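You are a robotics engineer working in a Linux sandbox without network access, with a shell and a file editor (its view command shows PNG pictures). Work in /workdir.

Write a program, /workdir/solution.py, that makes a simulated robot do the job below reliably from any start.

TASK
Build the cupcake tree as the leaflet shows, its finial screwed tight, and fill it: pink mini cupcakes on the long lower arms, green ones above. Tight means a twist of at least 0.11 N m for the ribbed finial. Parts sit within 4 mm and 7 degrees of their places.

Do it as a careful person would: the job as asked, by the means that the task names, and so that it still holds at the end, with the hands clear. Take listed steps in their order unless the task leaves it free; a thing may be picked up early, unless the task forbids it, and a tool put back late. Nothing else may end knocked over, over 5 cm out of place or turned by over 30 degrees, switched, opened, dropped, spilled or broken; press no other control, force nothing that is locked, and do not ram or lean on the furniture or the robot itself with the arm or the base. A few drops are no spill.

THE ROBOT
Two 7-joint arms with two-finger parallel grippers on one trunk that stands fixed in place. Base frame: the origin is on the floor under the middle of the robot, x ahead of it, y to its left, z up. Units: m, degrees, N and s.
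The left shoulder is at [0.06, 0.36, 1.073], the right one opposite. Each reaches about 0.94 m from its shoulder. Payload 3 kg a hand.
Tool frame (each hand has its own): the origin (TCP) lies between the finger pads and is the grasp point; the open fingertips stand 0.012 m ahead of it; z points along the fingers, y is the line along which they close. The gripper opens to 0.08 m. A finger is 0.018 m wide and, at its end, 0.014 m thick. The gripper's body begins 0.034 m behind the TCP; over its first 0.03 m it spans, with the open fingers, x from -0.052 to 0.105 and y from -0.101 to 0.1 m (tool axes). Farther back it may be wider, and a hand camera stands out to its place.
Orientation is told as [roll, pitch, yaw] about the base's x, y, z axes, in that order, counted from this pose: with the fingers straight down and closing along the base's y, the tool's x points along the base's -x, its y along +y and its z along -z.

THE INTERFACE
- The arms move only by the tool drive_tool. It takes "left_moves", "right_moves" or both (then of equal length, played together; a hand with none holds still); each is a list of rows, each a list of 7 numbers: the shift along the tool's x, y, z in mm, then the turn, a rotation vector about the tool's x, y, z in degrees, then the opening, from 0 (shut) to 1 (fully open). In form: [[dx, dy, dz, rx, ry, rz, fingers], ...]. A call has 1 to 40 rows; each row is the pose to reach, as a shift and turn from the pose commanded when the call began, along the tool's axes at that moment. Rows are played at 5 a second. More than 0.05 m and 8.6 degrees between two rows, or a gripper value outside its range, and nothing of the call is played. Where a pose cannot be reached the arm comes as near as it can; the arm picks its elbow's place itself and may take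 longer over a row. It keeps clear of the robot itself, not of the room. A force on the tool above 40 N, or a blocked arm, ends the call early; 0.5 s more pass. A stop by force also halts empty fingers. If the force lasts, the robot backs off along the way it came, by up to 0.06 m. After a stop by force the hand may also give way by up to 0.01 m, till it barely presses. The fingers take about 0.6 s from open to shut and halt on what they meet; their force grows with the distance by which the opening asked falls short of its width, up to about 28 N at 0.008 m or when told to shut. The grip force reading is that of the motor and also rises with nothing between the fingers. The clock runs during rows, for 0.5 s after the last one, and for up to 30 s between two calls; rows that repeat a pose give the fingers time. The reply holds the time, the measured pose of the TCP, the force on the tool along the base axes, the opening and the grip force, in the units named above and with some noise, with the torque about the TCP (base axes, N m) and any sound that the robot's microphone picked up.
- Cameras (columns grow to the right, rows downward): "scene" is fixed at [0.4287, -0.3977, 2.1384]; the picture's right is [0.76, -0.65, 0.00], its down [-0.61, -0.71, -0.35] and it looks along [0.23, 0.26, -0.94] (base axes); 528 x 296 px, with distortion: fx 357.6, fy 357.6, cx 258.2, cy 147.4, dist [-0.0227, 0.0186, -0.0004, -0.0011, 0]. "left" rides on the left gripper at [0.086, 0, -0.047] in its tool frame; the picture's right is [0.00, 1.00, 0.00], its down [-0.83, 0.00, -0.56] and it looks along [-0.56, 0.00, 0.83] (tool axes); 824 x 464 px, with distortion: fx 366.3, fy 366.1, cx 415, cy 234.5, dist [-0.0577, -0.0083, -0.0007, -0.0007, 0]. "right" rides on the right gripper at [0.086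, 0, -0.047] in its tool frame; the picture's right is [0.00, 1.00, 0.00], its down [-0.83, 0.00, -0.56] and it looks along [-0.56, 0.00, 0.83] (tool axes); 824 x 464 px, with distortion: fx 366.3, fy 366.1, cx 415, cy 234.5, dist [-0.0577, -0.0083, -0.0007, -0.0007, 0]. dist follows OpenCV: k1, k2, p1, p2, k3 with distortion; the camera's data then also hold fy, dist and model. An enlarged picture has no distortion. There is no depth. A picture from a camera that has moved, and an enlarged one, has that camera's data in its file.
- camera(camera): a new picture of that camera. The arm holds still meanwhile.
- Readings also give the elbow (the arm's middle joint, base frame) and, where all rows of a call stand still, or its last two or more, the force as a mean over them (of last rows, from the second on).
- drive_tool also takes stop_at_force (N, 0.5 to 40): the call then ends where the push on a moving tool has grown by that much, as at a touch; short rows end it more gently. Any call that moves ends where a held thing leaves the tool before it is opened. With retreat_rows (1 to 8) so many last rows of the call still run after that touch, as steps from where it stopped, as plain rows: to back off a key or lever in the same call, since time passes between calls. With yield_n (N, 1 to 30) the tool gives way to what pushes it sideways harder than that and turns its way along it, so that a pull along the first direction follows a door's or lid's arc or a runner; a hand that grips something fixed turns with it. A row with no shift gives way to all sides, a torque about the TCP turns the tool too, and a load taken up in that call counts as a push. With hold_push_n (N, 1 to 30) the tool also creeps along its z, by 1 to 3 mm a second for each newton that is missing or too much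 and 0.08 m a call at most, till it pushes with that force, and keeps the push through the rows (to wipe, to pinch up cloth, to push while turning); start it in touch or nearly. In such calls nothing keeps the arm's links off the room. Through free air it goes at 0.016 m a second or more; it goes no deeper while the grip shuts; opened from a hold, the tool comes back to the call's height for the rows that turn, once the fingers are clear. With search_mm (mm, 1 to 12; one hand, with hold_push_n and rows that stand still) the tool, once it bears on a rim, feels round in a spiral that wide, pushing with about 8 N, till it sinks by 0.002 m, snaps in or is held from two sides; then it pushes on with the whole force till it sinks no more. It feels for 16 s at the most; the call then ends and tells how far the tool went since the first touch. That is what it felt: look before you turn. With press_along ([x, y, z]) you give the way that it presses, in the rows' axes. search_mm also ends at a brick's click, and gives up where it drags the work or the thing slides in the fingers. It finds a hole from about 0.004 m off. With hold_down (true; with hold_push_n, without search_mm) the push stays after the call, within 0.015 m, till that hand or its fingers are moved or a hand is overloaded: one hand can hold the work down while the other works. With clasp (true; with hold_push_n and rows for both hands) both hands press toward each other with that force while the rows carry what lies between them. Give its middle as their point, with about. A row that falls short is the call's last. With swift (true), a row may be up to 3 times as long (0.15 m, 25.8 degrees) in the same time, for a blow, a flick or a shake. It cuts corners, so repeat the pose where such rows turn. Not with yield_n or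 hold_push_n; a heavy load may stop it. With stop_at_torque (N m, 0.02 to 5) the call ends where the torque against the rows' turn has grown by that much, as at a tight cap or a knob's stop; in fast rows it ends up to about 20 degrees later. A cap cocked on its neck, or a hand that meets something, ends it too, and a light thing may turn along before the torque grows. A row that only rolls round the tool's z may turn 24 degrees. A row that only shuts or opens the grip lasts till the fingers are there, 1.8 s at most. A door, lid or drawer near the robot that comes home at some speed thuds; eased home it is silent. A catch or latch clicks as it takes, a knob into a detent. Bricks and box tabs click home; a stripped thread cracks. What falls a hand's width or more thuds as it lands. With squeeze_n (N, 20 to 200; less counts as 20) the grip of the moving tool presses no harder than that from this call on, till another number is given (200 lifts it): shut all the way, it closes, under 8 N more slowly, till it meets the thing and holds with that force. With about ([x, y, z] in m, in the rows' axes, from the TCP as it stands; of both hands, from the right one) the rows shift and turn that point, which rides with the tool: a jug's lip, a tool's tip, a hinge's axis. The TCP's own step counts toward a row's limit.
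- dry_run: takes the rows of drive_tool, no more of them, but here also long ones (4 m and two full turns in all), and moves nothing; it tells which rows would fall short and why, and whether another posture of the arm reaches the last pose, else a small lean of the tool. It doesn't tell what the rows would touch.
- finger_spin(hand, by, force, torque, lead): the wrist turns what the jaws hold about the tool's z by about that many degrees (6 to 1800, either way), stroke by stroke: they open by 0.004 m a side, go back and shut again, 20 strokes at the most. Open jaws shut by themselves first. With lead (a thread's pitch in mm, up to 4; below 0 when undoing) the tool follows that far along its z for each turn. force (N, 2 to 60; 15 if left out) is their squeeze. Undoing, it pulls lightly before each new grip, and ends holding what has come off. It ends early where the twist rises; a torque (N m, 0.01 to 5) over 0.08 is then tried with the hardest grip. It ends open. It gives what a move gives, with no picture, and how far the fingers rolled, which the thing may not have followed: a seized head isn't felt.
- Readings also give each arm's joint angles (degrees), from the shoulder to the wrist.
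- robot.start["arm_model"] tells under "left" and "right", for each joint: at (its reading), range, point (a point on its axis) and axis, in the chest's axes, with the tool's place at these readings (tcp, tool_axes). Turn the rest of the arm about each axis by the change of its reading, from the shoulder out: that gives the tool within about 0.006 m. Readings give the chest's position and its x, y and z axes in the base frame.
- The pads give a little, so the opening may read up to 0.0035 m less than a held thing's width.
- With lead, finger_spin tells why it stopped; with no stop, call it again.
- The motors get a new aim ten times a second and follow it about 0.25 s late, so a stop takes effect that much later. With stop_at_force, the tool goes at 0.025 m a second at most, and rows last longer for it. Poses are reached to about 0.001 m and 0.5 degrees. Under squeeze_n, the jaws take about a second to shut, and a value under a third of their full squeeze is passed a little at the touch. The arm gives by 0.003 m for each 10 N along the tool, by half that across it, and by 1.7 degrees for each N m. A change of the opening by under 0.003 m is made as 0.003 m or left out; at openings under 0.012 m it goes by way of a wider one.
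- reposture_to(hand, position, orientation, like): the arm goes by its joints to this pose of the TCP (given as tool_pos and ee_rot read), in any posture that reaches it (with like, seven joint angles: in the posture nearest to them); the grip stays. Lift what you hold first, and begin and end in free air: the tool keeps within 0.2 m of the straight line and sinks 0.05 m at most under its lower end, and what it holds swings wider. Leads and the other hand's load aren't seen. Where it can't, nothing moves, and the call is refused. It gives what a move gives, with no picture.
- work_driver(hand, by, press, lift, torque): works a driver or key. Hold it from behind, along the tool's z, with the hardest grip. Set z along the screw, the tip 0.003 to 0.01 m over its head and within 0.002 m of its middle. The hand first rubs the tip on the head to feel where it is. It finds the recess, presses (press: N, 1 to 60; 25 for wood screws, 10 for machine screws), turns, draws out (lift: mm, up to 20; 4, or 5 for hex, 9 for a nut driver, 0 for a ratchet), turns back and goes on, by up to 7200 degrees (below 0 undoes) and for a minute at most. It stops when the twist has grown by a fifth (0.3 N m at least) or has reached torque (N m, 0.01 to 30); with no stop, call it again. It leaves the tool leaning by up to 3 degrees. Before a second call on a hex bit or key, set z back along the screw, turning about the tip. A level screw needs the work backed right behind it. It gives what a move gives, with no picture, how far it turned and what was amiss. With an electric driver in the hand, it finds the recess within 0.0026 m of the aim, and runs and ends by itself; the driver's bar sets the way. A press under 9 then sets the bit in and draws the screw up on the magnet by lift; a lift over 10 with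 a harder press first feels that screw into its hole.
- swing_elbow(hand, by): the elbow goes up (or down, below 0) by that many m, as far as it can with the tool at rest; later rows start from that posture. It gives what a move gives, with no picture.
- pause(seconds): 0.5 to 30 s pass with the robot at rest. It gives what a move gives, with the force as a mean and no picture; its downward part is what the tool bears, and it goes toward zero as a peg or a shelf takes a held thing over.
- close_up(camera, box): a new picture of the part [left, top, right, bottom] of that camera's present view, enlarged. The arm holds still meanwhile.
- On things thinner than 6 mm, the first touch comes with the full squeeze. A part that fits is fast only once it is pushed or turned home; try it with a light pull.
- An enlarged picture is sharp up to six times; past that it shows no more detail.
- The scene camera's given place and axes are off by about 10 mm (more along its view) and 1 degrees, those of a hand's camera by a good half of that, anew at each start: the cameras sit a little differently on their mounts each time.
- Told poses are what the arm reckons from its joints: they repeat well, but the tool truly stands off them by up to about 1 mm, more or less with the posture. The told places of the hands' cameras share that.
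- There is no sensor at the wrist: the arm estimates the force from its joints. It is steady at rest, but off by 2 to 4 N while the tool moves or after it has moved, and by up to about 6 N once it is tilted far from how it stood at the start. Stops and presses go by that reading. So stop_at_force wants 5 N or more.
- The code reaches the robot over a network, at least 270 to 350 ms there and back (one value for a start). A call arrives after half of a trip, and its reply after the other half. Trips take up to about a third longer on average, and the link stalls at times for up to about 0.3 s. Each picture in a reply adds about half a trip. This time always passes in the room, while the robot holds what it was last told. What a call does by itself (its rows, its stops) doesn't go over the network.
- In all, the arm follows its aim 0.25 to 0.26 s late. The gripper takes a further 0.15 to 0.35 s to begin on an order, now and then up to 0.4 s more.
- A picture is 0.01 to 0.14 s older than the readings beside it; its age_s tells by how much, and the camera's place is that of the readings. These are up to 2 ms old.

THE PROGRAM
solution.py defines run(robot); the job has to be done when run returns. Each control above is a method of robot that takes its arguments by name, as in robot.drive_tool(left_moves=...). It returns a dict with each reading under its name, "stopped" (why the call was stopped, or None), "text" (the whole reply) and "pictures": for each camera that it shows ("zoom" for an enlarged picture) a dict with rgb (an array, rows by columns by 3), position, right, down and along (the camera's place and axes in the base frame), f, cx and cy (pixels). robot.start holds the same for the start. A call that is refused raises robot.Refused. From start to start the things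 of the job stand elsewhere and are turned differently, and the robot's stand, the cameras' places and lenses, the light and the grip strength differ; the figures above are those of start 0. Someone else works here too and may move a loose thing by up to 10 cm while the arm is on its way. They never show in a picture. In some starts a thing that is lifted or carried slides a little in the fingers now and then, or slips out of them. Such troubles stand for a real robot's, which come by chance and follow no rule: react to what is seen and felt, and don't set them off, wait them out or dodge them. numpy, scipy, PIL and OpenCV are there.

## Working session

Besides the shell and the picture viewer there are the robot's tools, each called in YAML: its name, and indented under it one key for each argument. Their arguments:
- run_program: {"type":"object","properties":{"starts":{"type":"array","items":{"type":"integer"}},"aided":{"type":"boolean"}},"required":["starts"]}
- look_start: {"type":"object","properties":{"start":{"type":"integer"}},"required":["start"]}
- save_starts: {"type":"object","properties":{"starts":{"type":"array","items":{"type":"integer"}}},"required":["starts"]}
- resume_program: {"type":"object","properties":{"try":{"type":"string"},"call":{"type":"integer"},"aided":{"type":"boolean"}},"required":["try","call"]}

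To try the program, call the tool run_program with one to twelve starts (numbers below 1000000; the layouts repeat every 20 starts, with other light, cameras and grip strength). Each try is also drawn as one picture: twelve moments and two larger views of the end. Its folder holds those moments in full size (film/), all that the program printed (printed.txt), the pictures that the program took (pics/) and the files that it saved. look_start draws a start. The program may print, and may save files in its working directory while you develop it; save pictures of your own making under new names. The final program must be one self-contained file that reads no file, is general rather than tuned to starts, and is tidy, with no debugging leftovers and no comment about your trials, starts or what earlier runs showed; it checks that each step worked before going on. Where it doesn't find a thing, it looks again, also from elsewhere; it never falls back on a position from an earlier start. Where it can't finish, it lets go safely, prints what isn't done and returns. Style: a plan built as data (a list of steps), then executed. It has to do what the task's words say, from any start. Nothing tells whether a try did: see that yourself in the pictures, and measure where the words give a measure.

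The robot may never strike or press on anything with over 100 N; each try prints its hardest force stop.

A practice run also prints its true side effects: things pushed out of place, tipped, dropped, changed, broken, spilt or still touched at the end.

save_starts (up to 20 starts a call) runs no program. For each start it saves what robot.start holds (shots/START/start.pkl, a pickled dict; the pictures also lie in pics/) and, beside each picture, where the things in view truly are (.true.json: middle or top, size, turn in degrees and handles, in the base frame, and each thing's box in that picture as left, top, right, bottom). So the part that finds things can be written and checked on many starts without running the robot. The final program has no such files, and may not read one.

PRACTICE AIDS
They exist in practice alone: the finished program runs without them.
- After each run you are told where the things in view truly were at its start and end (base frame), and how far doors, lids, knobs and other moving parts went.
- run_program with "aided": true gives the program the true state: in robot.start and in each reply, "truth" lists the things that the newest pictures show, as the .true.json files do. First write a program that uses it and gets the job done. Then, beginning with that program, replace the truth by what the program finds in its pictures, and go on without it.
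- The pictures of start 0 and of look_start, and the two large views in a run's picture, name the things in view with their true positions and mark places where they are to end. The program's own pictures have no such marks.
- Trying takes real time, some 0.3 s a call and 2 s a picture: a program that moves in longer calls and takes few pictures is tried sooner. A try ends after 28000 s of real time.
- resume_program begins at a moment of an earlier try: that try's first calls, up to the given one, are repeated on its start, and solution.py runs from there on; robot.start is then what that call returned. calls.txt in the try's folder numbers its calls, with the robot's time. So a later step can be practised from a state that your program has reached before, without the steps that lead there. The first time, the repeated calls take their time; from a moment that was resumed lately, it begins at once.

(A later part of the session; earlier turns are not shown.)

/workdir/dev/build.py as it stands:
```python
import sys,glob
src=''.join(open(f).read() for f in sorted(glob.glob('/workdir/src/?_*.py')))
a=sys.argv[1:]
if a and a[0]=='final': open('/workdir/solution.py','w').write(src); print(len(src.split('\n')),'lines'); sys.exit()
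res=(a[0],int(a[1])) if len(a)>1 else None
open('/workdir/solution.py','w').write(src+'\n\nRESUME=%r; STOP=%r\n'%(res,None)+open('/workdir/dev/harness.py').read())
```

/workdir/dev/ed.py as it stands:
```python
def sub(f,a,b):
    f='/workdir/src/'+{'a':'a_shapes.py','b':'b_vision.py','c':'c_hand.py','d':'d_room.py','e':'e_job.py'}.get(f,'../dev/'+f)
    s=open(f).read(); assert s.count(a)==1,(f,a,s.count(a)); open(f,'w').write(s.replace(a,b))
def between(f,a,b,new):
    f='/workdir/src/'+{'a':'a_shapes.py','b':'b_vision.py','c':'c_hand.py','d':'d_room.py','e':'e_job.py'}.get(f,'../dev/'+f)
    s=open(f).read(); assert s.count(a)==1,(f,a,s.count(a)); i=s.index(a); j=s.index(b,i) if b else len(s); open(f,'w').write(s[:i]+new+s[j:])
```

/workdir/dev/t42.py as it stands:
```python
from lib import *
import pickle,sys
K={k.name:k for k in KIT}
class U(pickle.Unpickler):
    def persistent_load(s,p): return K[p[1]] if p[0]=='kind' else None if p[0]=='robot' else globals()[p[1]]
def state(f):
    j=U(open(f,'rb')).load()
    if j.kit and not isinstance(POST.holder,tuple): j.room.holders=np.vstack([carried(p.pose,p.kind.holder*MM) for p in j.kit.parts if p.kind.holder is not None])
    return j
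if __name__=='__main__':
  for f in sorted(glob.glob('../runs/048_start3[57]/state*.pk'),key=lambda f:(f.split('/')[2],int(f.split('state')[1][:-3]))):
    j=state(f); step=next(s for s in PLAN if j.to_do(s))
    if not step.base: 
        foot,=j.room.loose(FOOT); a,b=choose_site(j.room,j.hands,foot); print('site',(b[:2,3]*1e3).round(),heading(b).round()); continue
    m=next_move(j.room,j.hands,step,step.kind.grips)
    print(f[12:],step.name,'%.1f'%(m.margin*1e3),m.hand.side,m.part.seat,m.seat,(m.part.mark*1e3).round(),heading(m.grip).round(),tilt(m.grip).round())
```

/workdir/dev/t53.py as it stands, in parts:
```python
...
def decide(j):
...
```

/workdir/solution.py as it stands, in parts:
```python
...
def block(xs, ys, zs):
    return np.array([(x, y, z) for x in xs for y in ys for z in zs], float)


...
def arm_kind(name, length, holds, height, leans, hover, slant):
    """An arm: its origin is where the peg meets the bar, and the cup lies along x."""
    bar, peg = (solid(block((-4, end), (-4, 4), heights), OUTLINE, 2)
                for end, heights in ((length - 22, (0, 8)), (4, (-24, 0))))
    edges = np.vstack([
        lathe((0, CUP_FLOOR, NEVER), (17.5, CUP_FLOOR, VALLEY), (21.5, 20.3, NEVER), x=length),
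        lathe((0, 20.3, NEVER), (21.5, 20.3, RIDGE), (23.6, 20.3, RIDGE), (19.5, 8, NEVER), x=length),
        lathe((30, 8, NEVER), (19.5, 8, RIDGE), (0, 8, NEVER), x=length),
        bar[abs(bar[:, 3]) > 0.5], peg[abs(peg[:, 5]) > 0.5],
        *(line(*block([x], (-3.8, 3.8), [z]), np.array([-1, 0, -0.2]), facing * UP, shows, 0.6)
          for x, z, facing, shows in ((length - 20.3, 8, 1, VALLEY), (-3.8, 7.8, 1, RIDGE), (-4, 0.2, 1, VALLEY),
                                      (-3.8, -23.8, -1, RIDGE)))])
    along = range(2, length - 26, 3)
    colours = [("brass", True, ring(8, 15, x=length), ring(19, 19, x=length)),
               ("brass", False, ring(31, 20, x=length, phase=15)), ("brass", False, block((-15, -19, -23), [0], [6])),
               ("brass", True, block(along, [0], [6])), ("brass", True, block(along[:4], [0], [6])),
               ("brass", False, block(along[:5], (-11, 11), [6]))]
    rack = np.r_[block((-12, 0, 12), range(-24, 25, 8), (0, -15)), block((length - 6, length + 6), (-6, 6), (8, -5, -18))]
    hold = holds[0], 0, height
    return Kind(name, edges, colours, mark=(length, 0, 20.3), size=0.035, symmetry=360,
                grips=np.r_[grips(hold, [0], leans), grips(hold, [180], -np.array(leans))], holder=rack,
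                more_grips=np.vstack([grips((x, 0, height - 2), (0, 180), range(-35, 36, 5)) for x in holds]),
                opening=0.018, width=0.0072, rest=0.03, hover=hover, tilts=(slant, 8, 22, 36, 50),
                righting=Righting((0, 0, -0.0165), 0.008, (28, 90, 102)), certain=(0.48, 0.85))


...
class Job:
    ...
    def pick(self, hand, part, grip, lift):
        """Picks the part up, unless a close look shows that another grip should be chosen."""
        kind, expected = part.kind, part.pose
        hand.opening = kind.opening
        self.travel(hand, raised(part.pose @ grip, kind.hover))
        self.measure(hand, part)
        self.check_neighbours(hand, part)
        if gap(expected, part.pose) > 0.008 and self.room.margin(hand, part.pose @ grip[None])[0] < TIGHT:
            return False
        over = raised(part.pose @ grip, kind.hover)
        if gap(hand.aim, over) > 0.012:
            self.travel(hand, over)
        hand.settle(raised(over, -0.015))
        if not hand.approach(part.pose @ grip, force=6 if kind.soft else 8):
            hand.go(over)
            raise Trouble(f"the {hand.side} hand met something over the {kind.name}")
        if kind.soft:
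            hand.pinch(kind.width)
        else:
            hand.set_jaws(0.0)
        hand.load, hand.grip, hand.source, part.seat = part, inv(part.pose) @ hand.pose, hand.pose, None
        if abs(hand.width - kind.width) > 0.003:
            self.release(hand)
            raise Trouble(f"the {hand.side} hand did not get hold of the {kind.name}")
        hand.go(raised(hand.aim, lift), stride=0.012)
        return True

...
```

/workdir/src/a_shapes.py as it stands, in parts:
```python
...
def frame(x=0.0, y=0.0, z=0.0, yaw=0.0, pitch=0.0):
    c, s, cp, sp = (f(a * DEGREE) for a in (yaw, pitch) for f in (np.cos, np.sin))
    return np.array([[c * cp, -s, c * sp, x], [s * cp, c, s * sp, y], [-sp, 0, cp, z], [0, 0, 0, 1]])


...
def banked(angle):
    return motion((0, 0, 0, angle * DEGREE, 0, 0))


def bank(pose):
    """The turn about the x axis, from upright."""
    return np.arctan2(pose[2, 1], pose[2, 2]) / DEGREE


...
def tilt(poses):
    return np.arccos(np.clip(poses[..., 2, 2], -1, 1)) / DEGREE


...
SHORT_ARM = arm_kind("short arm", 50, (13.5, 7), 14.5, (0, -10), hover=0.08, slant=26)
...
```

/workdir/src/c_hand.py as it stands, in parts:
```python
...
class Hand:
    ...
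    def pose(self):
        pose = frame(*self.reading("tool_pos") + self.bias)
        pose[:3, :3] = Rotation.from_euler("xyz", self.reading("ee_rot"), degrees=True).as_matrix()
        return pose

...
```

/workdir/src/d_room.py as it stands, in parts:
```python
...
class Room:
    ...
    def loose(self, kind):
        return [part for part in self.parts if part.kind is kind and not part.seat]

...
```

```bash
cd /workdir; tail -70 runs/058_start8/log.txt | cut -c1-200; cd dev; python3 - <<'E'
from t53 import *
import lib
for f in ('058_start8/state322','058_start8/state338','058_start8/state370'):
    j=state('../runs/%s.pk'%f); print(f)
    for p in j.room.loose(SHORT_ARM): print('   bank',bank(p.pose).round(), 'tilt',tilt(p.pose).round(), (p.pose[:3,3]*1e3).round())
    p=max(j.room.loose(SHORT_ARM),key=lambda p:abs(bank(p.pose)))
    b=bank(p.pose)
    p.pose=p.pose @ frame(z=0.004) @ banked(2*b) @ frame(z=-0.004)
    print('unsquared',bank(p.pose), p.lies)
    decide(j)
E
```

```text
  #231 short arm held e0.94 c0.71 moved [ 0.1 -0.2 -0.3 -0.3  0.6  0.1] err [0.87 0.55 0.48] yaw -0.3 (true tilt 1) 
  #234 drive_tool F [-0.7, -0.2, 0.3] w 0.0072 stopped in row 2 (right hand): the force on the tool changed by as much as was asked; the commanded pose now l
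  #234 feel 6 N True off [ 0.41 -0.46  7.7 ] F [-0.7 -0.2  0.3] J7 11 model -1
  #237 short arm e0.90 c1.00 moved [ 1.1  2.  -1.1 -0.6  1.3  1.1] err [0.13 0.61 0.67] yaw -0.0 (true tilt 2) 
== short arms call 236 t 482
  #240 hub e0.93 c0.96 moved [ 0.4 -0.2 -1.3 -0.1  0.3  0.9] err [ 0.35  0.18 -0.31] yaw -0.2 (true tilt 0) 
  pick left short arm [655.07 266.87 781.68] yaw -180 lean 0
  #242 short arm e0.95 c1.00 moved [ 0.5  0.7 -1.1  0.1  0.1  0.1] err [ 0.54 -0.21  0.94] yaw 0.3 (true tilt 0) 
  #247 feel 8 N False off [-1.11 -0.32 -0.75] F [-0.3  0.9  0.3] J7 -139 model -171
  holds w 0.0068 f 22.3 J [ -43.   44.   57.  110.  -47.   53. -142.]
  #250 short arm held e0.81 c1.00 moved [-0.3 -0.2  0.   0.  -0.5  0. ] err [1.51 0.7  0.47] yaw -0.6 (true tilt 0) 
  #255 ['heard: thud, thud']
  #257 truth new: [('short cup arm', [0.727, 0.259, 0.762], -176.0, 52)]
Note tumbled #257 [800. 194. 880.] -77 [('short', [0.727, 0.259, 0.762], -176.0, 52)]
Setback: injected
  survey floor 0.7509 16 [('pin', 655, -273, 751, -87), ('pin', 655, -422, 751, -171), ('pin', 656, -349, 751, 62), ('gre', 729, -422, 750, -8), ('gre', 732, -274, 750, -19), ('gre', 733, -350, 751, 2
  #275 short arm e0.21 c0.27 moved [-2.   1.5  0.3  0.3  0.7 -4. ] err [-96.02   5.14   0.44] yaw 115.7 (true tilt 1) BAD
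  #277 short arm e0.15 c0.11 moved [ 1.8 -2.5 -0.9  0.2 -1.1 -6.4] err [-97.73  10.54  -1.17] yaw 113.4 (true tilt 1) BAD
  #279 short arm e0.17 c0.31 moved [ 3.  -1.3 -0.7 -0.2 -0.9  2.5] err [-58.02 -82.64  -0.78] yaw -117.8 (true tilt 1) BAD
  #281 short arm e0.18 c0.19 moved [-1.4 -3.4  0.2 -0.1  0.2 -0.3] err [-58.93 -77.64   0.44] yaw -120.6 (true tilt 1) BAD
  find_fallen [(array([712., 241., 774.]), np.float64(11.0))]
  #284 short arm e0.75 c0.96 moved [  0.2   1.4   0.2 -46.9   8.9  -8.3] err [0.02 1.45 2.86] yaw 25.7 (true tilt 52) 
  #285 short arm e0.76 c1.00 moved [ -0.1   9.1  -2.8 -33.8  -3.5 -11.2] err [ 0.79 -0.37  0.52] yaw 8.3 (true tilt 52) 
== short arms call 283 t 583
  #287 hub e0.91 c0.96 moved [ 0.1  0.   0.1 -0.1 -0.   0.1] err [ 0.47  0.2  -0.16] yaw -0.2 (true tilt 0) 
  pick left short arm [655.13 159.76 780.32] yaw 179 lean -5
  #289 short arm e0.97 c1.00 moved [ 0.6  0.8  0.3  0.1 -0.   0.7] err [0.69 0.03 0.91] yaw 0.1 (true tilt 0) 
  #292 feel 8 N False off [-0.43 -0.28 -0.18] F [-0.4  0.2  0.4] J7 -128 model -161
  holds w 0.0072 f 22.4 J [ -36.   63.   70.   98.  -60.   71. -129.]
  #295 short arm held e0.79 c1.00 moved [-0.2 -0.5  0.5 -0.1 -0.4  0.1] err [1.21 0.4  0.85] yaw -0.8 (true tilt 0) 
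  #298 short arm held e0.76 c1.00 moved [-0.2 -0.5  0.5 -0.2 -0.4  0.1] err [-0.09  0.87  0.75] yaw 0.1 (true tilt 1) 
  #301 drive_tool F [0.2, 0.7, 1.8] w 0.0072 stopped in row 2 (left hand): the force on the tool changed by as much as was asked; the commanded pose now li
  #301 feel 6 N True off [-0.28 -0.08  9.59] F [0.2 0.7 1.8] J7 13 model -3
  #304 short arm e0.89 c1.00 moved [ 0.7 -0.9 -0.3 -0.3  0.8 -1.6] err [-0.23  0.38 -0.03] yaw -0.7 (true tilt 1) 
== short arms call 303 t 632
  pick left short arm [762.78 258.13 765.89] yaw -174 lean -25
  #306 short arm e0.70 c0.92 moved [  0.9   9.2  -2.8 -34.8  -0.6  -0.5] err [-0.29 -0.4   0.36] yaw 7.3 (true tilt 52) 
  #309 feel 8 N False off [0.24 0.12 0.12] F [-0.1 -0.7  0.6] J7 -144 model -165
Note slip #313 2 [('short', [0.729, 0.26, 0.762], -173.0, 53)]
Setback: injected
  #313 holds_load False
  survey floor 0.7509 17 [('pin', 655, -273, 751, -87), ('pin', 655, -422, 751, -171), ('pin', 656, -349, 751, 62), ('gre', 729, -422, 750, -8), ('gre', 732, -274, 750, -19), ('gre', 733, -350, 751, 2
  #323 short arm e0.74 c1.00 moved [ -4.2   9.5  -3.4 -35.2  -0.9   3.2] err [ 1.06 -0.28  0.56] yaw 8.8 (true tilt 53) 
== short arms call 322 t 678
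  pick left short arm [765.01 261.1  766.1 ] yaw 10 lean 20
  #325 short arm e0.86 c1.00 moved [  0.6   9.   -2.9 -34.9  -0.2  -0.9] err [ 0.55 -0.25  0.44] yaw 7.4 (true tilt 53) 
  #329 feel 8 N False off [-0.18  0.2  -1.34] F [0.4 1.  0.7] J7 36 model 18
Setback: the left hand did not get hold of the short arm
  survey floor 0.7509 17 [('pin', 655, -273, 751, -87), ('pin', 655, -422, 751, -171), ('pin', 656, -349, 751, 62), ('gre', 729, -422, 750, -8), ('gre', 732, -274, 750, -19), ('gre', 733, -350, 751, 2
  #339 short arm e0.75 c0.96 moved [ -1.5   9.1  -3.  -36.2  -0.4  -0.6] err [ 0.87 -0.58  0.8 ] yaw 7.6 (true tilt 54) 
== short arms call 338 t 719
  pick left short arm [765.92 261.22 765.47] yaw 8 lean 20
  #341 short arm e0.88 c1.00 moved [  0.3   9.4  -3.2 -35.8  -0.   -0.5] err [ 0.59 -0.51  0.63] yaw 6.9 (true tilt 54) 
  #345 feel 8 N False off [ 0.16 -0.13 -0.78] F [ 0.  -0.8  0.8] J7 34 model 16
Setback: the left hand did not get hold of the short arm
  survey floor 0.7509 17 [('pin', 655, -273, 751, -87), ('pin', 655, -422, 751, -171), ('pin', 656, -349, 751, 62), ('gre', 729, -422, 750, -8), ('gre', 732, -274, 750, -19), ('gre', 733, -350, 751, 2
  #355 short arm e0.73 c0.92 moved [ -0.5   9.5  -3.1 -36.8   0.   -0.9] err [ 0.19 -0.32 -0.14] yaw 6.8 (true tilt 55) 
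== short arms call 354 t 760
  pick left short arm [766.3  260.77 764.97] yaw 7 lean 20
  #357 short arm e0.88 c1.00 moved [  0.4   9.5  -3.3 -36.5  -0.   -0.5] err [-0.14 -0.21 -0.31] yaw 6.1 (true tilt 55) 
  #361 feel 8 N False off [ 0.09  0.29 -0.59] F [-0.9 -0.8  0.5] J7 31 model 15
Setback: the left hand did not get hold of the short arm
  survey floor 0.7509 17 [('pin', 655, -273, 751, -87), ('pin', 655, -422, 751, -171), ('pin', 656, -349, 751, 62), ('gre', 729, -422, 750, -8), ('gre', 732, -274, 750, -19), ('gre', 733, -350, 751, 2
  #371 short arm e0.71 c0.88 moved [ -0.3   9.6  -3.1 -37.1   0.2  -0.6] err [ 0.31 -0.2  -0.  ] yaw 6.3 (true tilt 55) 
== short arms call 370 t 800
  pick left short arm [766.44 260.28 764.77] yaw 6 lean 20
  #373 short arm e0.88 c1.00 moved [  0.2   9.7  -3.4 -37.   -0.   -0.4] err [ 0.19 -0.18 -0.12] yaw 5.6 (true tilt 55) 
  #377 feel 8 N False off [-0.38  0.26 -0.19] F [0.5 0.6 0.7] J7 29 model 14
Setback: the left hand did not get hold of the short arm
Not done: short arms
058_start8/state322
   bank -17.0 tilt 19.0 [765. 261. 766.]
unsquared -52.27922202870822 True
  righting None
058_start8/state338
   bank -18.0 tilt 19.0 [766. 261. 765.]
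unsquared -53.652184822182825 True
  righting None
058_start8/state370
   bank -18.0 tilt 19.0 [766. 260. 765.]
unsquared -55.38361048433718 True
  righting None
```

```bash
cd /workdir; sed -n '305,335p' runs/058_start8/calls.txt | cut -c1-260; cat dev/mixed.py; cat dev/harness.py | head -150
```

```text
305 639.2 s drive_tool
306 639.6 s close_up
307 645.9 s camera
308 647.3 s drive_tool
309 650.8 s drive_tool
310 652.6 s drive_tool
311 655.0 s drive_tool
312 656.7 s drive_tool
313 657.1 s camera
314 659.2 s drive_tool
315 660.9 s drive_tool
316 666.0 s drive_tool
317 667.4 s drive_tool
318 667.8 s camera
319 670.7 s drive_tool
320 671.1 s camera
321 675.4 s drive_tool
322 677.5 s drive_tool
323 677.8 s close_up
324 687.4 s drive_tool
325 687.8 s close_up
326 694.8 s camera
327 696.2 s drive_tool
328 697.4 s drive_tool
329 700.8 s drive_tool
330 702.5 s drive_tool
331 704.6 s drive_tool
332 706.3 s drive_tool
333 708.4 s drive_tool
334 708.7 s camera
335 711.9 s drive_tool

# fault injection: each arm slips in its first lift or is tumbled onto the mat
_carry=Job.carry; _go=Hand.go; SETBACKS_IN_A_ROW=5; _done={}; _J=[None]; _G=[None]
_pn0=Job.place_next
def _pn1(job,step):
    _J[0]=job
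    if _G[0] is None: _G[0]=np.random.default_rng(int(job.hands[0].optics['rgb'].sum())+SEED)
    return _pn0(job,step)
Job.place_next=_pn1
def _mode(h):
    job=_J[0]
    if not job or not h.load or h.load.kind.name.split()[-1] not in DROPS: return None
    return _done.setdefault(job.progress(),'slip' if _G[0].random()<SLIPS else 'tumble')
def _fallen(): return [(t['name'][:5],t['centre'],t['yaw'],t['tilt']) for t in _R.truth if t['tilt']>6]
def _go2(h,pose,stride=0.02):
    if stride==0.012 and _mode(h)=='slip':
        _g=_G[0]; _done[_J[0].progress()]=None; poses=h.glide(h.aim,pose,stride)+[pose]; k=_g.integers(2,min(6,len(poses))); w=h.width+.004
        rows=[[*step_of(TOOL@inv(h.aim)@p@TOOL)/spread(1,1,1,1,1,1),(w if i>=k else 0)/FULL_OPENING] for i,p in enumerate(poses)]
        h.readings=h.robot.drive_tool(**{h.side+'_moves':np.array(rows).tolist()}); h.aim=h.pose; h.set_jaws(0.0); h.view()
        print('Note slip #%d'%_R.n,k,_fallen()); raise Trouble('injected')
    _go(h,pose,stride)
Hand.go=_go2
def _c(job,h,seat,depth,stop):
    part=h.load
    if _mode(h)=='tumble':
        _g=_G[0]; _done[job.progress()]=None; low=job.room.low()
        for _ in range(3000):
            spot=np.r_[_g.uniform(*AREA),job.room.floor+_g.uniform(.09,.13)]
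            pose=frame(*spot,_g.uniform(-180,180))@banked(_g.choice((-1,1))*_g.uniform(*BANK))
            if cKDTree(job.room.cloud(part)[:,:2]).query(spot[:2])[0]>.04 and low.margin(h,raised(pose,np.array([0,.055])),part).min()>.01:
                try: job.room.route(h,pose); break
                except Trouble: pass
        else: return _carry(job,h,seat,depth,stop)
        job.travel(h,pose); job.release(h); job.travel(h,h.home); job.travel(h,frame(.66,.22*h.sign,1.05,pitch=12)); h.view()
        print('Note tumbled #%d'%_R.n,(spot*1000).round(),round(bank(pose)),_fallen()); raise Trouble('injected')
    _carry(job,h,seat,depth,stop)
Job.carry=_c
"""dev tail: logs fits, keeps pictures and job states. Appended to the source by dev/build.py"""
import pickle as _pk, os as _os, time as _time, traceback as _tb
np.set_printoptions(precision=2,suppress=True,linewidth=200)
_KINDS={k.name:k for k in KIT}
class _P(_pk.Pickler):
    def persistent_id(s,o):
        if isinstance(o,Kind): return ('kind',o.name)
        if isinstance(o,_Robot): return ('robot',)
        if isinstance(o,type) and o in(Hand,Room,Part,Job): return ('class',o.__name__)
class _U(_pk.Unpickler):
    def persistent_load(s,p): return _KINDS[p[1]] if p[0]=='kind' else _R if p[0]=='robot' else globals()[p[1]]
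_R=None; _N=[0]; _T0=_time.time()
TRUE={'foot':('cupcake tree foot',(0,0,.02)),'post':('six-sided post',(0,0,.104)),'hub':('arm hub',(0,0,.04)),'long arm':('long cup arm',(.055,0,-.0017)),'short arm':('short cup arm',(.035,0,-.0017)),
 'pink cupcake':('pink mini cupcake',(0,0,.0243)),'green cupcake':('green mini cupcake',(0,0,.0243)),'finial':('finial',(0,0,.018))}
class _Robot:
    def __init__(s,r,n=0): s.r=r; s.start=r.start; s.Refused=r.Refused; s.n=n; s.truth=[]; s.seen=[]; s.pic=None; s.t=0; s.lastread=n
    def __getattr__(s,name):
        def f(**k):
            r=getattr(s.r,name)(**k); s.n+=1
            if isinstance(r.get('truth'),list):
                s.truth=r['truth']
                if r.get('pictures'):
                    new=[t for t in s.truth if not any(t['name']==o['name'] and norm(np.subtract(t['centre'],o['centre']))<0.006 for o in s.seen)]
                    if new and s.n>6: print('  #%d truth new:'%s.n,[(t['name'],t['centre'],t['yaw'],t['tilt']) for t in new if t['centre'][2]<0.8 or t['tilt']>3]) if any(t['centre'][2]<0.8 or t['tilt']>3 for t in new) else None
                    s.seen+=new
            if r.get('pictures'): s.pic=list(r['pictures'].values())[0]
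            if 'left_tool_pos' in r: s.t=r['time_s']; s.lastread=s.n
            if r['stopped'] or name=='finger_spin':
                h='left' if 'left_moves' in k or k.get('hand')=='left' else 'right'
                print('  #%d %s F'%(s.n,name),r[h+'_force'],'w',r[h+'_gripper_width'],' | '.join(l for l in r['text'].split('\n') if not l.startswith(('left','right','chest','time_s','truth')))[:300 if name=='finger_spin' else 110])
            elif 'sound' in r['text'] or 'hear' in r['text']: print('  #%d'%s.n,[l for l in r['text'].split('\n') if 'sound' in l or 'hear' in l])
            return r
        return f
def _err(kind,pose):
    name,c=TRUE[kind.name]; c=carried(pose,np.array(c)); T=[t for t in _R.truth if name in t['name']]
    if not T: return ''
    t=min(T,key=lambda t:norm(c-t['centre']))
    return 'err %s yaw %.1f (true tilt %s)'%((c-t['centre'])*1000,wrapped(heading(pose)-t['yaw']-0,60 if kind.name in('foot','post') else kind.symmetry),t['tilt'])
_locate=View.locate; _search=View.search; _quiet=[0]
def _s(s,*a,**k):
    _quiet[0]+=1
    try: return _search(s,*a,**k)
    finally: _quiet[0]-=1
def _l(s,kind,guess,span,pivot=None):
    f=_locate(s,kind,guess,span,pivot)
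    if not _quiet[0]: _log(s,kind,guess,span,pivot,f)
    return f
_bf=View.best_fit
def _b(s,kind,attempts,pivot=None,**k):
    _quiet[0]+=1
    try: f=_bf(s,kind,attempts,pivot,**k)
    finally: _quiet[0]-=1
    _log(s,kind,*attempts[0],pivot,f); return f
View.best_fit=_b
def _log(s,kind,guess,span,pivot,f):
    if 1:
        name='%03d_%s'%(_R.n,kind.name.split()[0]); name+='x'*len([x for x in _os.listdir('.') if x.startswith(name) and x.endswith('jpg')]); d=inv(pivot if pivot is not None else guess@frame(*kind.mark)); d=step_of(d@f.pose@inv(guess)@inv(d))/spread(1,1,1,1,1,1)
        print('  #%d %s%s e%.2f c%.2f moved'%(_R.n,kind.name,' held' if pivot is not None else '',f.edges,f.colours),d.round(1),_err(kind,f.pose),'' if f.good else 'BAD')
        im=np.clip(s.image,0,255).astype(np.uint8); e=kind.edges[kind.edges[:,2]>=kind.sunk-1e-6]
        e=s.showing(e,f.pose); px,ac=s.trace(e,f.pose)
        if len(px):
            t,ok=s.nearest_edges(px,ac,3); tol=max(1.0,0.25*MM*s.scale(carried(f.pose,kind.mark)))
            for p,q,o in zip(px,t,ok):
                if abs(p).max()<2000: cv2.circle(im,(int(p[0]*16),int(p[1]*16)),20,(0,255,0) if o>.3 and norm(p-q)<tol else (255,0,0),-1,cv2.LINE_AA,4)
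        cv2.imwrite(name+'.jpg',im[...,::-1])
        _pk.dump(dict(pic=_R.pic,fix=inv(s.told)@s.pose,white=s.white,kind=kind.name,guess=guess,span=span,pivot=pivot,truth=_R.truth,fit=f.pose),open(name+'.pkl','wb'))
_shows=View.shows
def _sh(s,*a,**k):
    _quiet[0]+=1
    try: return _shows(s,*a,**k)
    finally: _quiet[0]-=1
View.locate=_l; View.search=_s; View.shows=_sh
_vinit=View.__init__
def _vi(s,p,fix,white): _vinit(s,p,fix,white); s.white=white
View.__init__=_vi
def _wrap(cls,name,before=None,after=None):
    f=getattr(cls,name)
    def g(s,*a,**k):
        if before: before(s,*a,**k)
        r=f(s,*a,**k)
        if after: after(s,r,*a,**k)
        return r
    setattr(cls,name,g)
def _state(job,step):
    print('== %s call %d t %.0f'%(step.name,_R.lastread,_R.t),flush=True)
    v,job.views=job.views,[]; _P(open('state%d.pk'%_R.lastread,'wb')).dump(job); job.views=v
_wrap(Job,'place_next',_state); _wrap(Job,'place_foot',_state)
def _stock(job,r,*a,**k):
    print('  survey floor %.4f'%(job.room.floor or 0),len(job.room.parts),[(p.kind.name[:3],*(p.pose[:3,3]*1000).round().astype(int).tolist(),round(heading(p.pose))) for p in job.room.parts if not p.seat])
_wrap(Job,'survey',None,_stock)
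_wrap(Job,'calibrate',None,lambda j,r,h,t:print('  fix',h.side,step_of(h.fix)/spread(1,1,1,1,1,1),'target',t.mark*1000,'floor %.4f'%r))
_wrap(Job,'pick',lambda j,h,p,g,*a,**k:print('  pick',h.side,p.kind.name,p.pose[:3,3]*1000,'yaw %.0f lean %.0f'%(heading(p.pose@g),-np.degrees(np.arcsin(g[2,0])))),lambda j,r,h,*a,**k:print('  holds w %.4f f %s'%(h.width,h.reading('gripper_force')),'J',h.reading('joint angles').round()))
_wrap(Hand,'feel',None,lambda h,r,pose,force:print('  #%d feel %d N'%(_R.n,force),r,'off',(h.pose[:3,3]-pose[:3,3])*1000,'F',h.reading('force'),'J7 %.0f model %.0f'%(h.reading('joint angles')[6],h.roll(h.pose)-45)))
_wrap(Hand,'holds_load',None,lambda h,r:print('  #%d holds_load'%_R.n,r))
_wrap(Job,'stand_up',lambda j,p:print('Note stand_up #%d'%_R.n,p.kind.name,(p.mark*1000).round(),'tilt %.0f heading %.0f'%(tilt(p.pose),heading(p.pose))),lambda j,r,p:print('Note stood #%d'%_R.n,(p.mark*1000).round(),'tilt %.0f'%tilt(p.pose)))
_ff=find_fallen
def find_fallen(*a):
    r=_ff(*a); print('  find_fallen',[((p.mark*1000).round(),tilt(p.pose).round()) for p in r]); return r
_pinch=Hand.pinch; _sj=Hand.set_jaws
def _pn(h,width):
    rec=[]
    def sj(s,w,rows=3): w0=s.width; _sj(s,w,rows); rec.append('%.1f>%.1f:%.1f(%.1f)%s'%(w0*1e3,w*1e3,s.width*1e3,s.reading('gripper_force'),'S' if s.readings['stopped'] else ''))
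    Hand.set_jaws=sj
    try: _pinch(h,width)
    finally: Hand.set_jaws=_sj
    print('  #%d pinch'%_R.n,*rec)
Hand.pinch=_pn
_fo=Hand.follow
def _f(h,poses):
    j0=h.reading('joint angles'); p0=h.pose
    try: _fo(h,poses)
    except Trouble:
        d=lambda p:'%s hd %.0f tilt %.0f roll %.0f'%((p[:3,3]*1000).round(),heading(p),tilt(p),h.roll(p))
        print('  #%d follow failed: from'%_R.n,d(p0),j0,'to',d(poses[-1]),'at',d(h.pose),h.reading('joint angles'),len(poses),[l[:200] for l in h.readings['text'].split('\n') if not l.startswith(('left','right','chest','time_s','truth'))]); raise
Hand.follow=_f
_adj=adjust_camera
def adjust_camera(s,p):
    r=_adj(s,p); print('     misfit %.2f'%(r[2]*1000),step_of(r[0])/spread(1,1,1,1,1,1)); return r
def _traced(name):
    f=getattr(Job,name)
    def g(s):
        try: f(s)
        except (Trouble,_R.Refused): raise
        except Exception: print(_tb.format_exc()[-900:]); raise
    setattr(Job,name,g)
_traced('work'); _traced('finish')
_run=run; _Job=Job
def run(robot):
    global _R,Job
    _R=_Robot(robot,RESUME[1] if RESUME else 0)
    if RESUME:
        job=_U(open('/workdir/runs/%s/state%d.pk'%RESUME,'rb')).load(); _sv=_Job.survey; job.views=[]
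        def _once(s,*a,**k): _Job.survey=_sv
        _Job.survey=_once
        _Job.__init__=lambda s,r:s.__dict__.update(job.__dict__)
    if STOP: del PLAN[STOP:]
    import sys; out=sys.stdout; sys.stdout=open('log.txt','w',buffering=1)
    try: _run(_R)
    except Exception: print(_tb.format_exc()[-900:])
    sys.stdout=out; print(''.join(l[:200].rstrip()+'\n' for l in open('log.txt') if l.startswith(('Setback','Not','Trace')) or 'Error' in l)[:2000],end='')
    print('calls',_R.n,'time',_R.t,'cpu %.0f wall %.0f'%(_time.process_time(),_time.time()-_T0))
```

```bash
cd /workdir; cat src/b_vision.py; awk 'length>120 {print FILENAME": "FNR}' src/*
```

```text
# ---------------------------------------------------------------- pictures

# Colours as (log red/green, log blue/green), counted from white.
MAT_TINT = np.array([-0.14, 0.15])
PALETTE = [("mat", *MAT_TINT), ("pale", 0.0, 0.0), ("pale", 0.04, -0.08), ("pink", 0.39, 0.11),
           ("green", -0.19, -0.46), ("wood", 0.13, -0.26), ("wood", 0.19, -0.36), ("paper", 0.32, -0.17),
           ("brass", 0.22, -0.62), ("brass", 0.08, -0.5), ("brass", 0.0, -0.36), ("brass", 0.4, -1.0)]
BLUR_STEP = 1.5
FARTHEST = 0.93  # how far ahead a part can be reached


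def tints(image):
    logs = np.log(image + 2)
    return logs[..., [0, 2]] - logs[..., [1]]


def white_of(picture):
    """The camera's colour cast, from the mat as the bluest thing in view."""
    tint = tints(cv2.blur(picture["rgb"].astype(np.float32), (7, 7))).reshape(-1, 2)
    blueness = tint[:, 1] - tint[:, 0]
    return np.median(tint[blueness > np.quantile(blueness, 0.97) - 0.1], axis=0) - MAT_TINT


def told_pose(picture):
    pose = np.eye(4)
    pose[:3, :3] = Rotation.from_matrix(np.c_[picture["right"], picture["down"], picture["along"]]).as_matrix()
    pose[:3, 3] = picture["position"]
    return pose


class Lens:
    def __init__(self, picture, pose):
        self.pose = pose
        self.size = np.array(picture["rgb"].shape[1::-1])
        self.focal = np.array([picture["f"], picture.get("fy") or picture["f"]])
        self.middle = np.array([picture["cx"], picture["cy"]])
        self.dist = np.zeros(5) if picture.get("dist") is None else np.array(picture["dist"], float)

    def project(self, points):
        local = (points - self.pose[:3, 3]) @ self.pose[:3, :3]
        x, y = np.moveaxis(local[..., :2] / np.maximum(local[..., 2:], 0.005), -1, 0)
        k1, k2, p1, p2, k3 = self.dist
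        r2 = np.minimum(x * x + y * y, 2.5)
        gain = 1 + r2 * (k1 + r2 * (k2 + r2 * k3)) + 2 * (p1 * y + p2 * x)
        return np.stack([x * gain + p2 * r2, y * gain + p1 * r2], -1) * self.focal + self.middle

    def on_plane(self, pixels, heights):
        flat = (np.asarray(pixels, float) - self.middle) / self.focal
        flat = cv2.undistortPoints(flat[:, None], np.eye(3), self.dist)[:, 0]
        rays = turned(self.pose, np.c_[flat, np.ones(len(flat))])
        return self.pose[:3, 3] + rays * ((heights - self.pose[2, 3]) / np.minimum(rays[:, 2], -0.05))[:, None]

    def inside(self, pixels, border=3):
        return ((pixels > border) & (pixels < self.size - 1 - border)).all(-1)

    def scale(self, point):
        """Pixels to the metre at that point."""
        return self.focal[0] / max(0.02, (point - self.pose[:3, 3]) @ self.pose[:3, 2])

    def apart(self, pixels, point):
        """How far beside the point the pixels' rays pass."""
        return norm(pixels - self.project(point), axis=-1) / self.scale(point)


def evolve(rate, trials, random):
    """The best row of numbers that grows from these trials; rate takes trials and the round's number."""
    for level in range(8):
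        best = trials[np.argsort(-rate(trials, level))[:40]]
        one, two, three = best[random.integers(len(best), size=(3, 400))]
        trials = np.r_[best, one + 0.6 * (two - three) + random.normal(0, 0.12 * 0.6 ** level, one.shape)]
    return best[0]


class Fit(NamedTuple):
    pose: np.ndarray
    edges: float     # the share of the edge points in view that lie on an edge of the picture
    colours: float   # how well the colours agree, from 0 to 1
    points: int = 0  # how many edge points are in view

    @property
    def good(self):
        return self.edges > 0.35 and self.colours > 0.5

    def beats(self, other, lead):
        if not (self.good and other.good):
            return self.good
        return self.edges * np.sqrt(self.points / other.points) * self.colours / other.colours > other.edges + lead


class View(Lens):
    """A picture in which parts are searched for and measured."""

    def __init__(self, picture, fix, white):
        self.told = told_pose(picture)
        super().__init__(picture, self.told @ fix)
        self.random = np.random.default_rng(0)
        self.image = cv2.GaussianBlur(picture["rgb"].astype(np.float32), (0, 0), 1.0)
        tint = tints(self.image) - white.astype(np.float32)
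        nearest = np.argmin([(tint[..., 0] - red) ** 2 + (tint[..., 1] - blue) ** 2 for _, red, blue in PALETTE], 0)
        names = np.array([entry[0] for entry in PALETTE])
        self.masks = {name: (names == name)[nearest] for name in names}
        dx, dy = (cv2.Sobel(self.image, -1, *order) / 8 for order in ((1, 0), (0, 1)))
        tensor = np.dstack([(dx * dx - dy * dy).sum(2), 2 * (dx * dy).sum(2)])
        tensor /= (dx * dx + dy * dy).sum(2, keepdims=True) + 16
        self.tensors = [cv2.GaussianBlur(tensor, (0, 0), BLUR_STEP ** level) for level in range(8)]

    def at(self, image, pixels):
        columns, rows = np.moveaxis(np.clip(pixels + 0.5, 0, self.size - 1).astype(int), -1, 0)
        return image[rows, columns]

    def agreement(self, colours, poses):
        """For each of the colours, the share of its points that agree."""
        scores = []
        for colour, there, points in colours:
            pixels = self.project(carried(poses, points))
            scores.append(np.where(self.inside(pixels), self.at(self.masks[colour], pixels) == there, 0.6).mean(-1))
        return 0.03 + 0.97 * np.array(scores)

    def colour_scores(self, kind, poses):
        scores = self.agreement(kind.colours, poses)
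        if not kind.underside:
            return scores
        facing = (unit(self.pose[:3, 3] - poses[..., :3, 3]) * poses[..., :3, 2]).sum(-1)
        return np.minimum(np.where(facing > -0.1, scores, 1),
                          np.where(facing < 0.3, self.agreement(kind.underside, poses), 1))

    def showing(self, edges, pose):
        """The edge points that the camera can see."""
        sight = carried(inv(pose), self.pose[:3, 3]) - edges[:, :3]
        one, other = ((sight * edges[:, k:k + 3]).sum(1) > 0 for k in (6, 9))
        return edges[np.choose(edges[:, 12].astype(int), [one & ~one, one ^ other, one & other, one | other])]

    def trace(self, edges, poses):
        """Where the edge points fall in the picture, and the directions across them."""
        pixels = self.project(carried(poses, edges[:, :3]))
        along = unit(self.project(carried(poses, edges[:, :3] + 1e-4 * edges[:, 3:6])) - pixels)
        return pixels, along[..., ::-1] * (-1, 1)

    def edge_score(self, edges, poses, blur):
        pixels, across = self.trace(edges, poses)
        tensor = self.tensors[int(np.clip(np.log(blur) / np.log(BLUR_STEP), 0, len(self.tensors) - 1))]
        straight, slanted = np.moveaxis(self.at(tensor, pixels), -1, 0)
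        x, y = np.moveaxis(across, -1, 0)
        strength = straight * (x * x - y * y) + 2 * slanted * x * y
        return (np.sqrt(np.maximum(strength, 0)) * self.inside(pixels)).mean(-1)

    def nearest_edges(self, pixels, across, reach):
        """The strongest edge within reach across each point, and its strength."""
        offsets = np.arange(-reach - 2, reach + 3)
        lines = pixels[:, None] + across[:, None] * offsets[:, None]
        profile = np.mean([cv2.remap(self.image, (lines + side * across[:, None, ::-1] * (-1, 1)).astype(np.float32),
                                     None, cv2.INTER_LINEAR, borderMode=cv2.BORDER_REPLICATE)
                           for side in (-3, -1.5, 0, 1.5, 3)], axis=0)
        slope = norm(profile[:, 2:] - profile[:, :-2], axis=2) / 2
        before, here, after = slope[:, :-2], slope[:, 1:-1], slope[:, 2:]
        offsets = offsets[2:-2]
        peaks = here * (here >= before) * (here >= after)
        best = np.arange(len(pixels)), (peaks * np.exp(-2 * (offsets / reach) ** 2)).argmax(1)
        finer = 0.5 * (before - after)[best] / np.minimum((before + after - 2 * here)[best], -1e-6)
        strength = np.clip((peaks[best] - 1) / 3, 0, 1) * self.inside(pixels)
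        return pixels + across * (offsets[best[1]] + np.clip(finer, -1, 1))[:, None], strength

    def locate(self, kind, guess, span, pivot=None):
        """Fits a part that lies within span of the guess, as counted in the pivot's frame."""
        pivot = guess @ frame(*kind.mark) if pivot is None else pivot
        edges = kind.edges[kind.edges[:, 2] >= kind.sunk - 1e-6]
        scale = self.scale(carried(guess, kind.mark))

        def posed(shares):
            return pivot @ motion(shares * span) @ (inv(pivot) @ guess)

        coarse = self.showing(edges, guess)
        coarse = coarse[self.inside(self.project(carried(guess, coarse[:, :3])), -20)]
        if len(coarse) < 20:
            return Fit(guess, 0.0, 0.0)
        coarse = coarse[self.random.permutation(len(coarse))[:120]]

        def rate(trials, level):
            poses = posed(trials)
            scores = self.edge_score(coarse, poses, 0.2 * span[:3].max() * scale * 0.7 ** level)
            return scores * (0.5 + self.colour_scores(kind, poses).mean(0)) * (1 - 0.02 * (trials ** 2).sum(1))

        trials = self.random.uniform(-1, 1, (1200, 6)) * self.random.uniform(0.2, 1.2, (1200, 1))
        shares = evolve(rate, trials, self.random)
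        for reach in (8, 6, 4, 3):
            visible = self.showing(edges, posed(shares))
            if len(visible) < 20:
                return Fit(guess, 0.0, 0.0)
            pixels, across = self.trace(visible, posed(shares))
            targets, strength = self.nearest_edges(pixels, across, reach)

            def misfit(trial):
                return ((self.project(carried(posed(trial), visible[:, :3])) - targets) * across).sum(1)

            def cost(trial):
                errors = misfit(trial) / (reach / 4)
                return np.r_[strength * np.sign(errors) * np.sqrt(np.log1p(errors ** 2)), 3 * trial]

            shares = least_squares(cost, shares, max_nfev=10).x
        in_view = max(30, self.inside(pixels).sum())
        on_edge = strength @ (abs(misfit(shares)) < max(1.0, 0.25 * MM * scale))
        return Fit(posed(shares), on_edge / in_view, self.colour_scores(kind, posed(shares))[0], in_view)

    def best_fit(self, kind, attempts, pivot=None, lead=0.1, floor=-np.inf):
        """The fit for the first guess and span, unless a later one over the floor is better by the lead."""
        best = self.locate(kind, *attempts[0], pivot)
        if best.good and best.edges >= kind.clear and tilt(best.pose) < TOPPLED:
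            return best
        for guess, span in attempts[1:]:
            fit = self.locate(kind, guess, span, pivot)
            if fit.beats(best, lead) and carried(fit.pose, kind.hull)[:, 2].min() > floor - 0.007:
                best = fit
        return best

    def shows(self, part):
        """Whether the part is seen where it is thought to be."""
        fit = self.locate(part.kind, part.pose, spread(5, 5, 2, 1, 1, 5))
        return fit.good and fit.colours > 0.7 and norm(carried(fit.pose, part.kind.mark) - part.mark) < 0.005

    def without(self, parts):
        """The view with the colours of these parts blotted out."""
        blots = np.zeros(self.image.shape[:2], np.uint8)
        for part in parts:
            outline = cv2.convexHull(np.clip(self.project(part.points), -2000, 2000).astype(np.int32))
            cv2.polylines(cv2.fillConvexPoly(blots, outline, 1), [outline], True, 1, 4)
        view = copy(self)
        view.masks = {colour: mask & (blots == 0) for colour, mask in self.masks.items()}
        return view

    def spots(self, colour, heights):
        """A random point at each height that has this colour in the picture."""
        pixels = np.argwhere(self.masks[colour])[:, ::-1]
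        if not len(pixels):
            return np.zeros((0, 3))
        return self.on_plane(pixels[self.random.integers(len(pixels), size=len(heights))], heights)

    def search(self, kind, count, floor, floor_span, known=()):
        """Fits of about count parts that stand on the mat where no known part is seen."""
        colour, _, (key, *_) = kind.colours[0]
        heights = floor + kind.rest + key[2] + self.random.uniform(-floor_span, floor_span, 12000)
        places = self.without(known).spots(colour, heights)
        if not len(places):
            return []
        poses = self.scattered(places, 0) @ frame(*-key)
        marks = self.project(carried(poses, kind.mark))
        scores = self.colour_scores(kind, poses).prod(0) * self.inside(marks, 20)
        span = spread(7, 7, min(25, floor_span / MM), 0.5, 0.5, 8 if kind.symmetry == 360 else kind.symmetry / 2)
        fits = []
        for _ in range(count + 6):
            if scores.max() < 0.01 or len(fits) > count + 1:
                break
            spot = carried(poses[scores.argmax()], kind.mark)
            scores[self.apart(marks, spot) < 0.025] = 0
            guesses = self.scattered(np.tile(spot, (2500, 1)), 0.003) @ frame(*-kind.mark)
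            agreement = self.colour_scores(kind, guesses).prod(0)
            if agreement.max() > 0.2:
                fit = self.locate(kind, guesses[agreement.argmax()], span)
                fit = fit._replace(colours=self.colour_scores(kind, fit.pose).prod() ** 0.4)
                fits += [fit] if fit.edges > kind.certain[0] and fit.colours > kind.certain[1] else []
        return fits

    def scattered(self, places, scatter):
        """Upright poses about these places, turned at random."""
        steps = np.c_[places, np.zeros((len(places), 2)), self.random.uniform(-np.pi, np.pi, len(places))]
        steps[:, :2] += self.random.normal(0, scatter, (len(places), 2))
        return motion(steps)


def take_stock(views, floor, floor_span, known):
    """The standing parts of the kit that the views show besides the known ones."""
    def trust(fit, view):
        mark = carried(fit.pose, kind.mark)
        return fit.edges * fit.colours ** 2 * view.scale(mark) / norm(view.pose[:3, 3] - mark)

    parts = list(known)
    for kind in KIT:
        sightings = [(fit, view) for view in views if lacking(kind, parts)
                     for fit in view.search(kind, lacking(kind, parts), floor, floor_span, parts)]
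        for fit, view in sorted(sightings, key=lambda sighting: -trust(*sighting)):
            part = Part(kind, fit.pose)
            if lacking(kind, parts) and not any(view.apart(view.project(other.mark), part.mark) < 0.025
                                                or part.overlaps(other) for other in parts):
                parts.append(part)
    return parts[len(known):]


def find_fallen(views, kind, floor, known):
    """The part of this kind that lies askew, if the colours of all the views together show one."""
    views, random = [view.without(known) for view in views], np.random.default_rng(0)
    span, pitches = spread(15, 15, 15, 10, 25, 90), [pitch * DEGREE for pitch in kind.tilts if pitch]

    def posed(trials):
        steps = trials * span
        steps[:, 2] = np.clip(steps[:, 2], floor, floor + 0.06)
        steps[:, 4] = np.clip(steps[:, 4], min(pitches), max(pitches))
        poses = motion(steps * (1, 1, 1, 0, 0, 0))
        poses[:, :3, :3] = Rotation.from_euler("xyz", steps[:, 3:]).as_matrix()
        return poses @ frame(*-kind.mark)

    def rate(trials, _=0):
        poses = posed(trials)
        return np.mean([view.colour_scores(kind, poses).prod(0) * view.inside(view.project(carried(poses, kind.mark)))
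                        for view in views], 0) / (1 + 0.1 * trials[:, 3] ** 2)

    places = np.vstack([view.spots(colour, floor + random.uniform(0, 0.06, 2000))
                        for view in views for colour, *_ in kind.colours[:1] + kind.underside[:1]])
    places = places[places[:, 0] < FARTHEST]
    if not len(places):
        return []
    angles = random.uniform((-span[3], min(pitches), -np.pi), (span[3], max(pitches), np.pi), (len(places), 3))
    best = evolve(rate, np.c_[places, angles] / span, random)
    best = evolve(rate, best + random.uniform(-1, 1, (3000, 6)) * (1, 1, 1, 1, 1, 2), random)[None]
    return [Part(kind, pose) for pose in posed(best)[rate(best) > 0.15]]


def adjust_camera(sightings, part):
    """From the told poses of a camera and the part's poses in it: its fix, the part's pose and the misfit."""
    points = part.kind.hull[norm(part.kind.hull - part.kind.mark, axis=1) < 0.04]
    standing = upright(part.pose, part.kind.mark) @ frame(*part.kind.mark)

    def unpack(shares):
        return (motion(shares[:6] * spread(6, 6, 6, 0.6, 0.6, 0.6)),
                standing @ motion(shares[6:] * spread(20, 20, 20, 0.5, 0.5, 20)) @ frame(*-part.kind.mark))

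    def misfit(shares):
        fix, pose = unpack(shares)
        pairs = [(carried(inv(told @ fix) @ pose, points), carried(seen, points)) for told, seen in sightings]
        return np.ravel([here[:, :2] * there[:, 2:] / here[:, 2:] - there[:, :2] for here, there in pairs])

    weight = 1 / (0.1 * MM * np.sqrt(len(points)))
    shares = least_squares(lambda trial: np.r_[weight * misfit(trial), trial], np.zeros(12)).x
    return *unpack(shares), np.sqrt(np.mean(misfit(shares) ** 2))


src/a_shapes.py: 313
```

```bash
cd /workdir/dev; PYTHONPATH=. python3 - <<'E'
from ed import *
sub('a','''    rack = np.r_[block((-12, 0, 12), range(-24, 25, 8), (0, -15)), block((length - 6, length + 6), (-6, 6), (8, -5, -18))]
''','''    rack = np.r_[block((-12, 0, 12), range(-24, 25, 8), (0, -15)),
                 block((length - 6, length + 6), (-6, 6), (8, -5, -18))]
''')
sub('e','''        if abs(hand.width - kind.width) > 0.003:
''','''        if not -0.003 < hand.width - kind.width < 0.0045:
''')
E
cd /workdir; awk 'length>120 {print FILENAME": "FNR}' src/*; python3 dev/build.py final; python3 -m pyflakes solution.py 2>&1 | head; python3 - <<'E'
import re
s=open('/workdir/solution.py').read()
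names=set(re.findall(r'^(?:def|class) (\w+)|^    def (\w+)',s,re.M))
names={a or b for a,b in names}|set(re.findall(r'\b[A-Z][A-Z_]{2,}\b',s))
print([n for n in names if len(re.findall(r'\b'+n+r'\b',s))<2])
import importlib.util,time
t=time.time()
sp=importlib.util.spec_from_file_location('s','/workdir/solution.py'); m=importlib.util.module_from_spec(sp); sp.loader.exec_module(m); print(time.time()-t)
E
cp solution.py old/solution_059.py; cp -r src old/src_059
```

```text
1662 lines
python3.13: No module named pyflakes
['__post_init__', 'run', 'BORDER_REPLICATE', 'INTER_LINEAR']
0.3307628631591797
```

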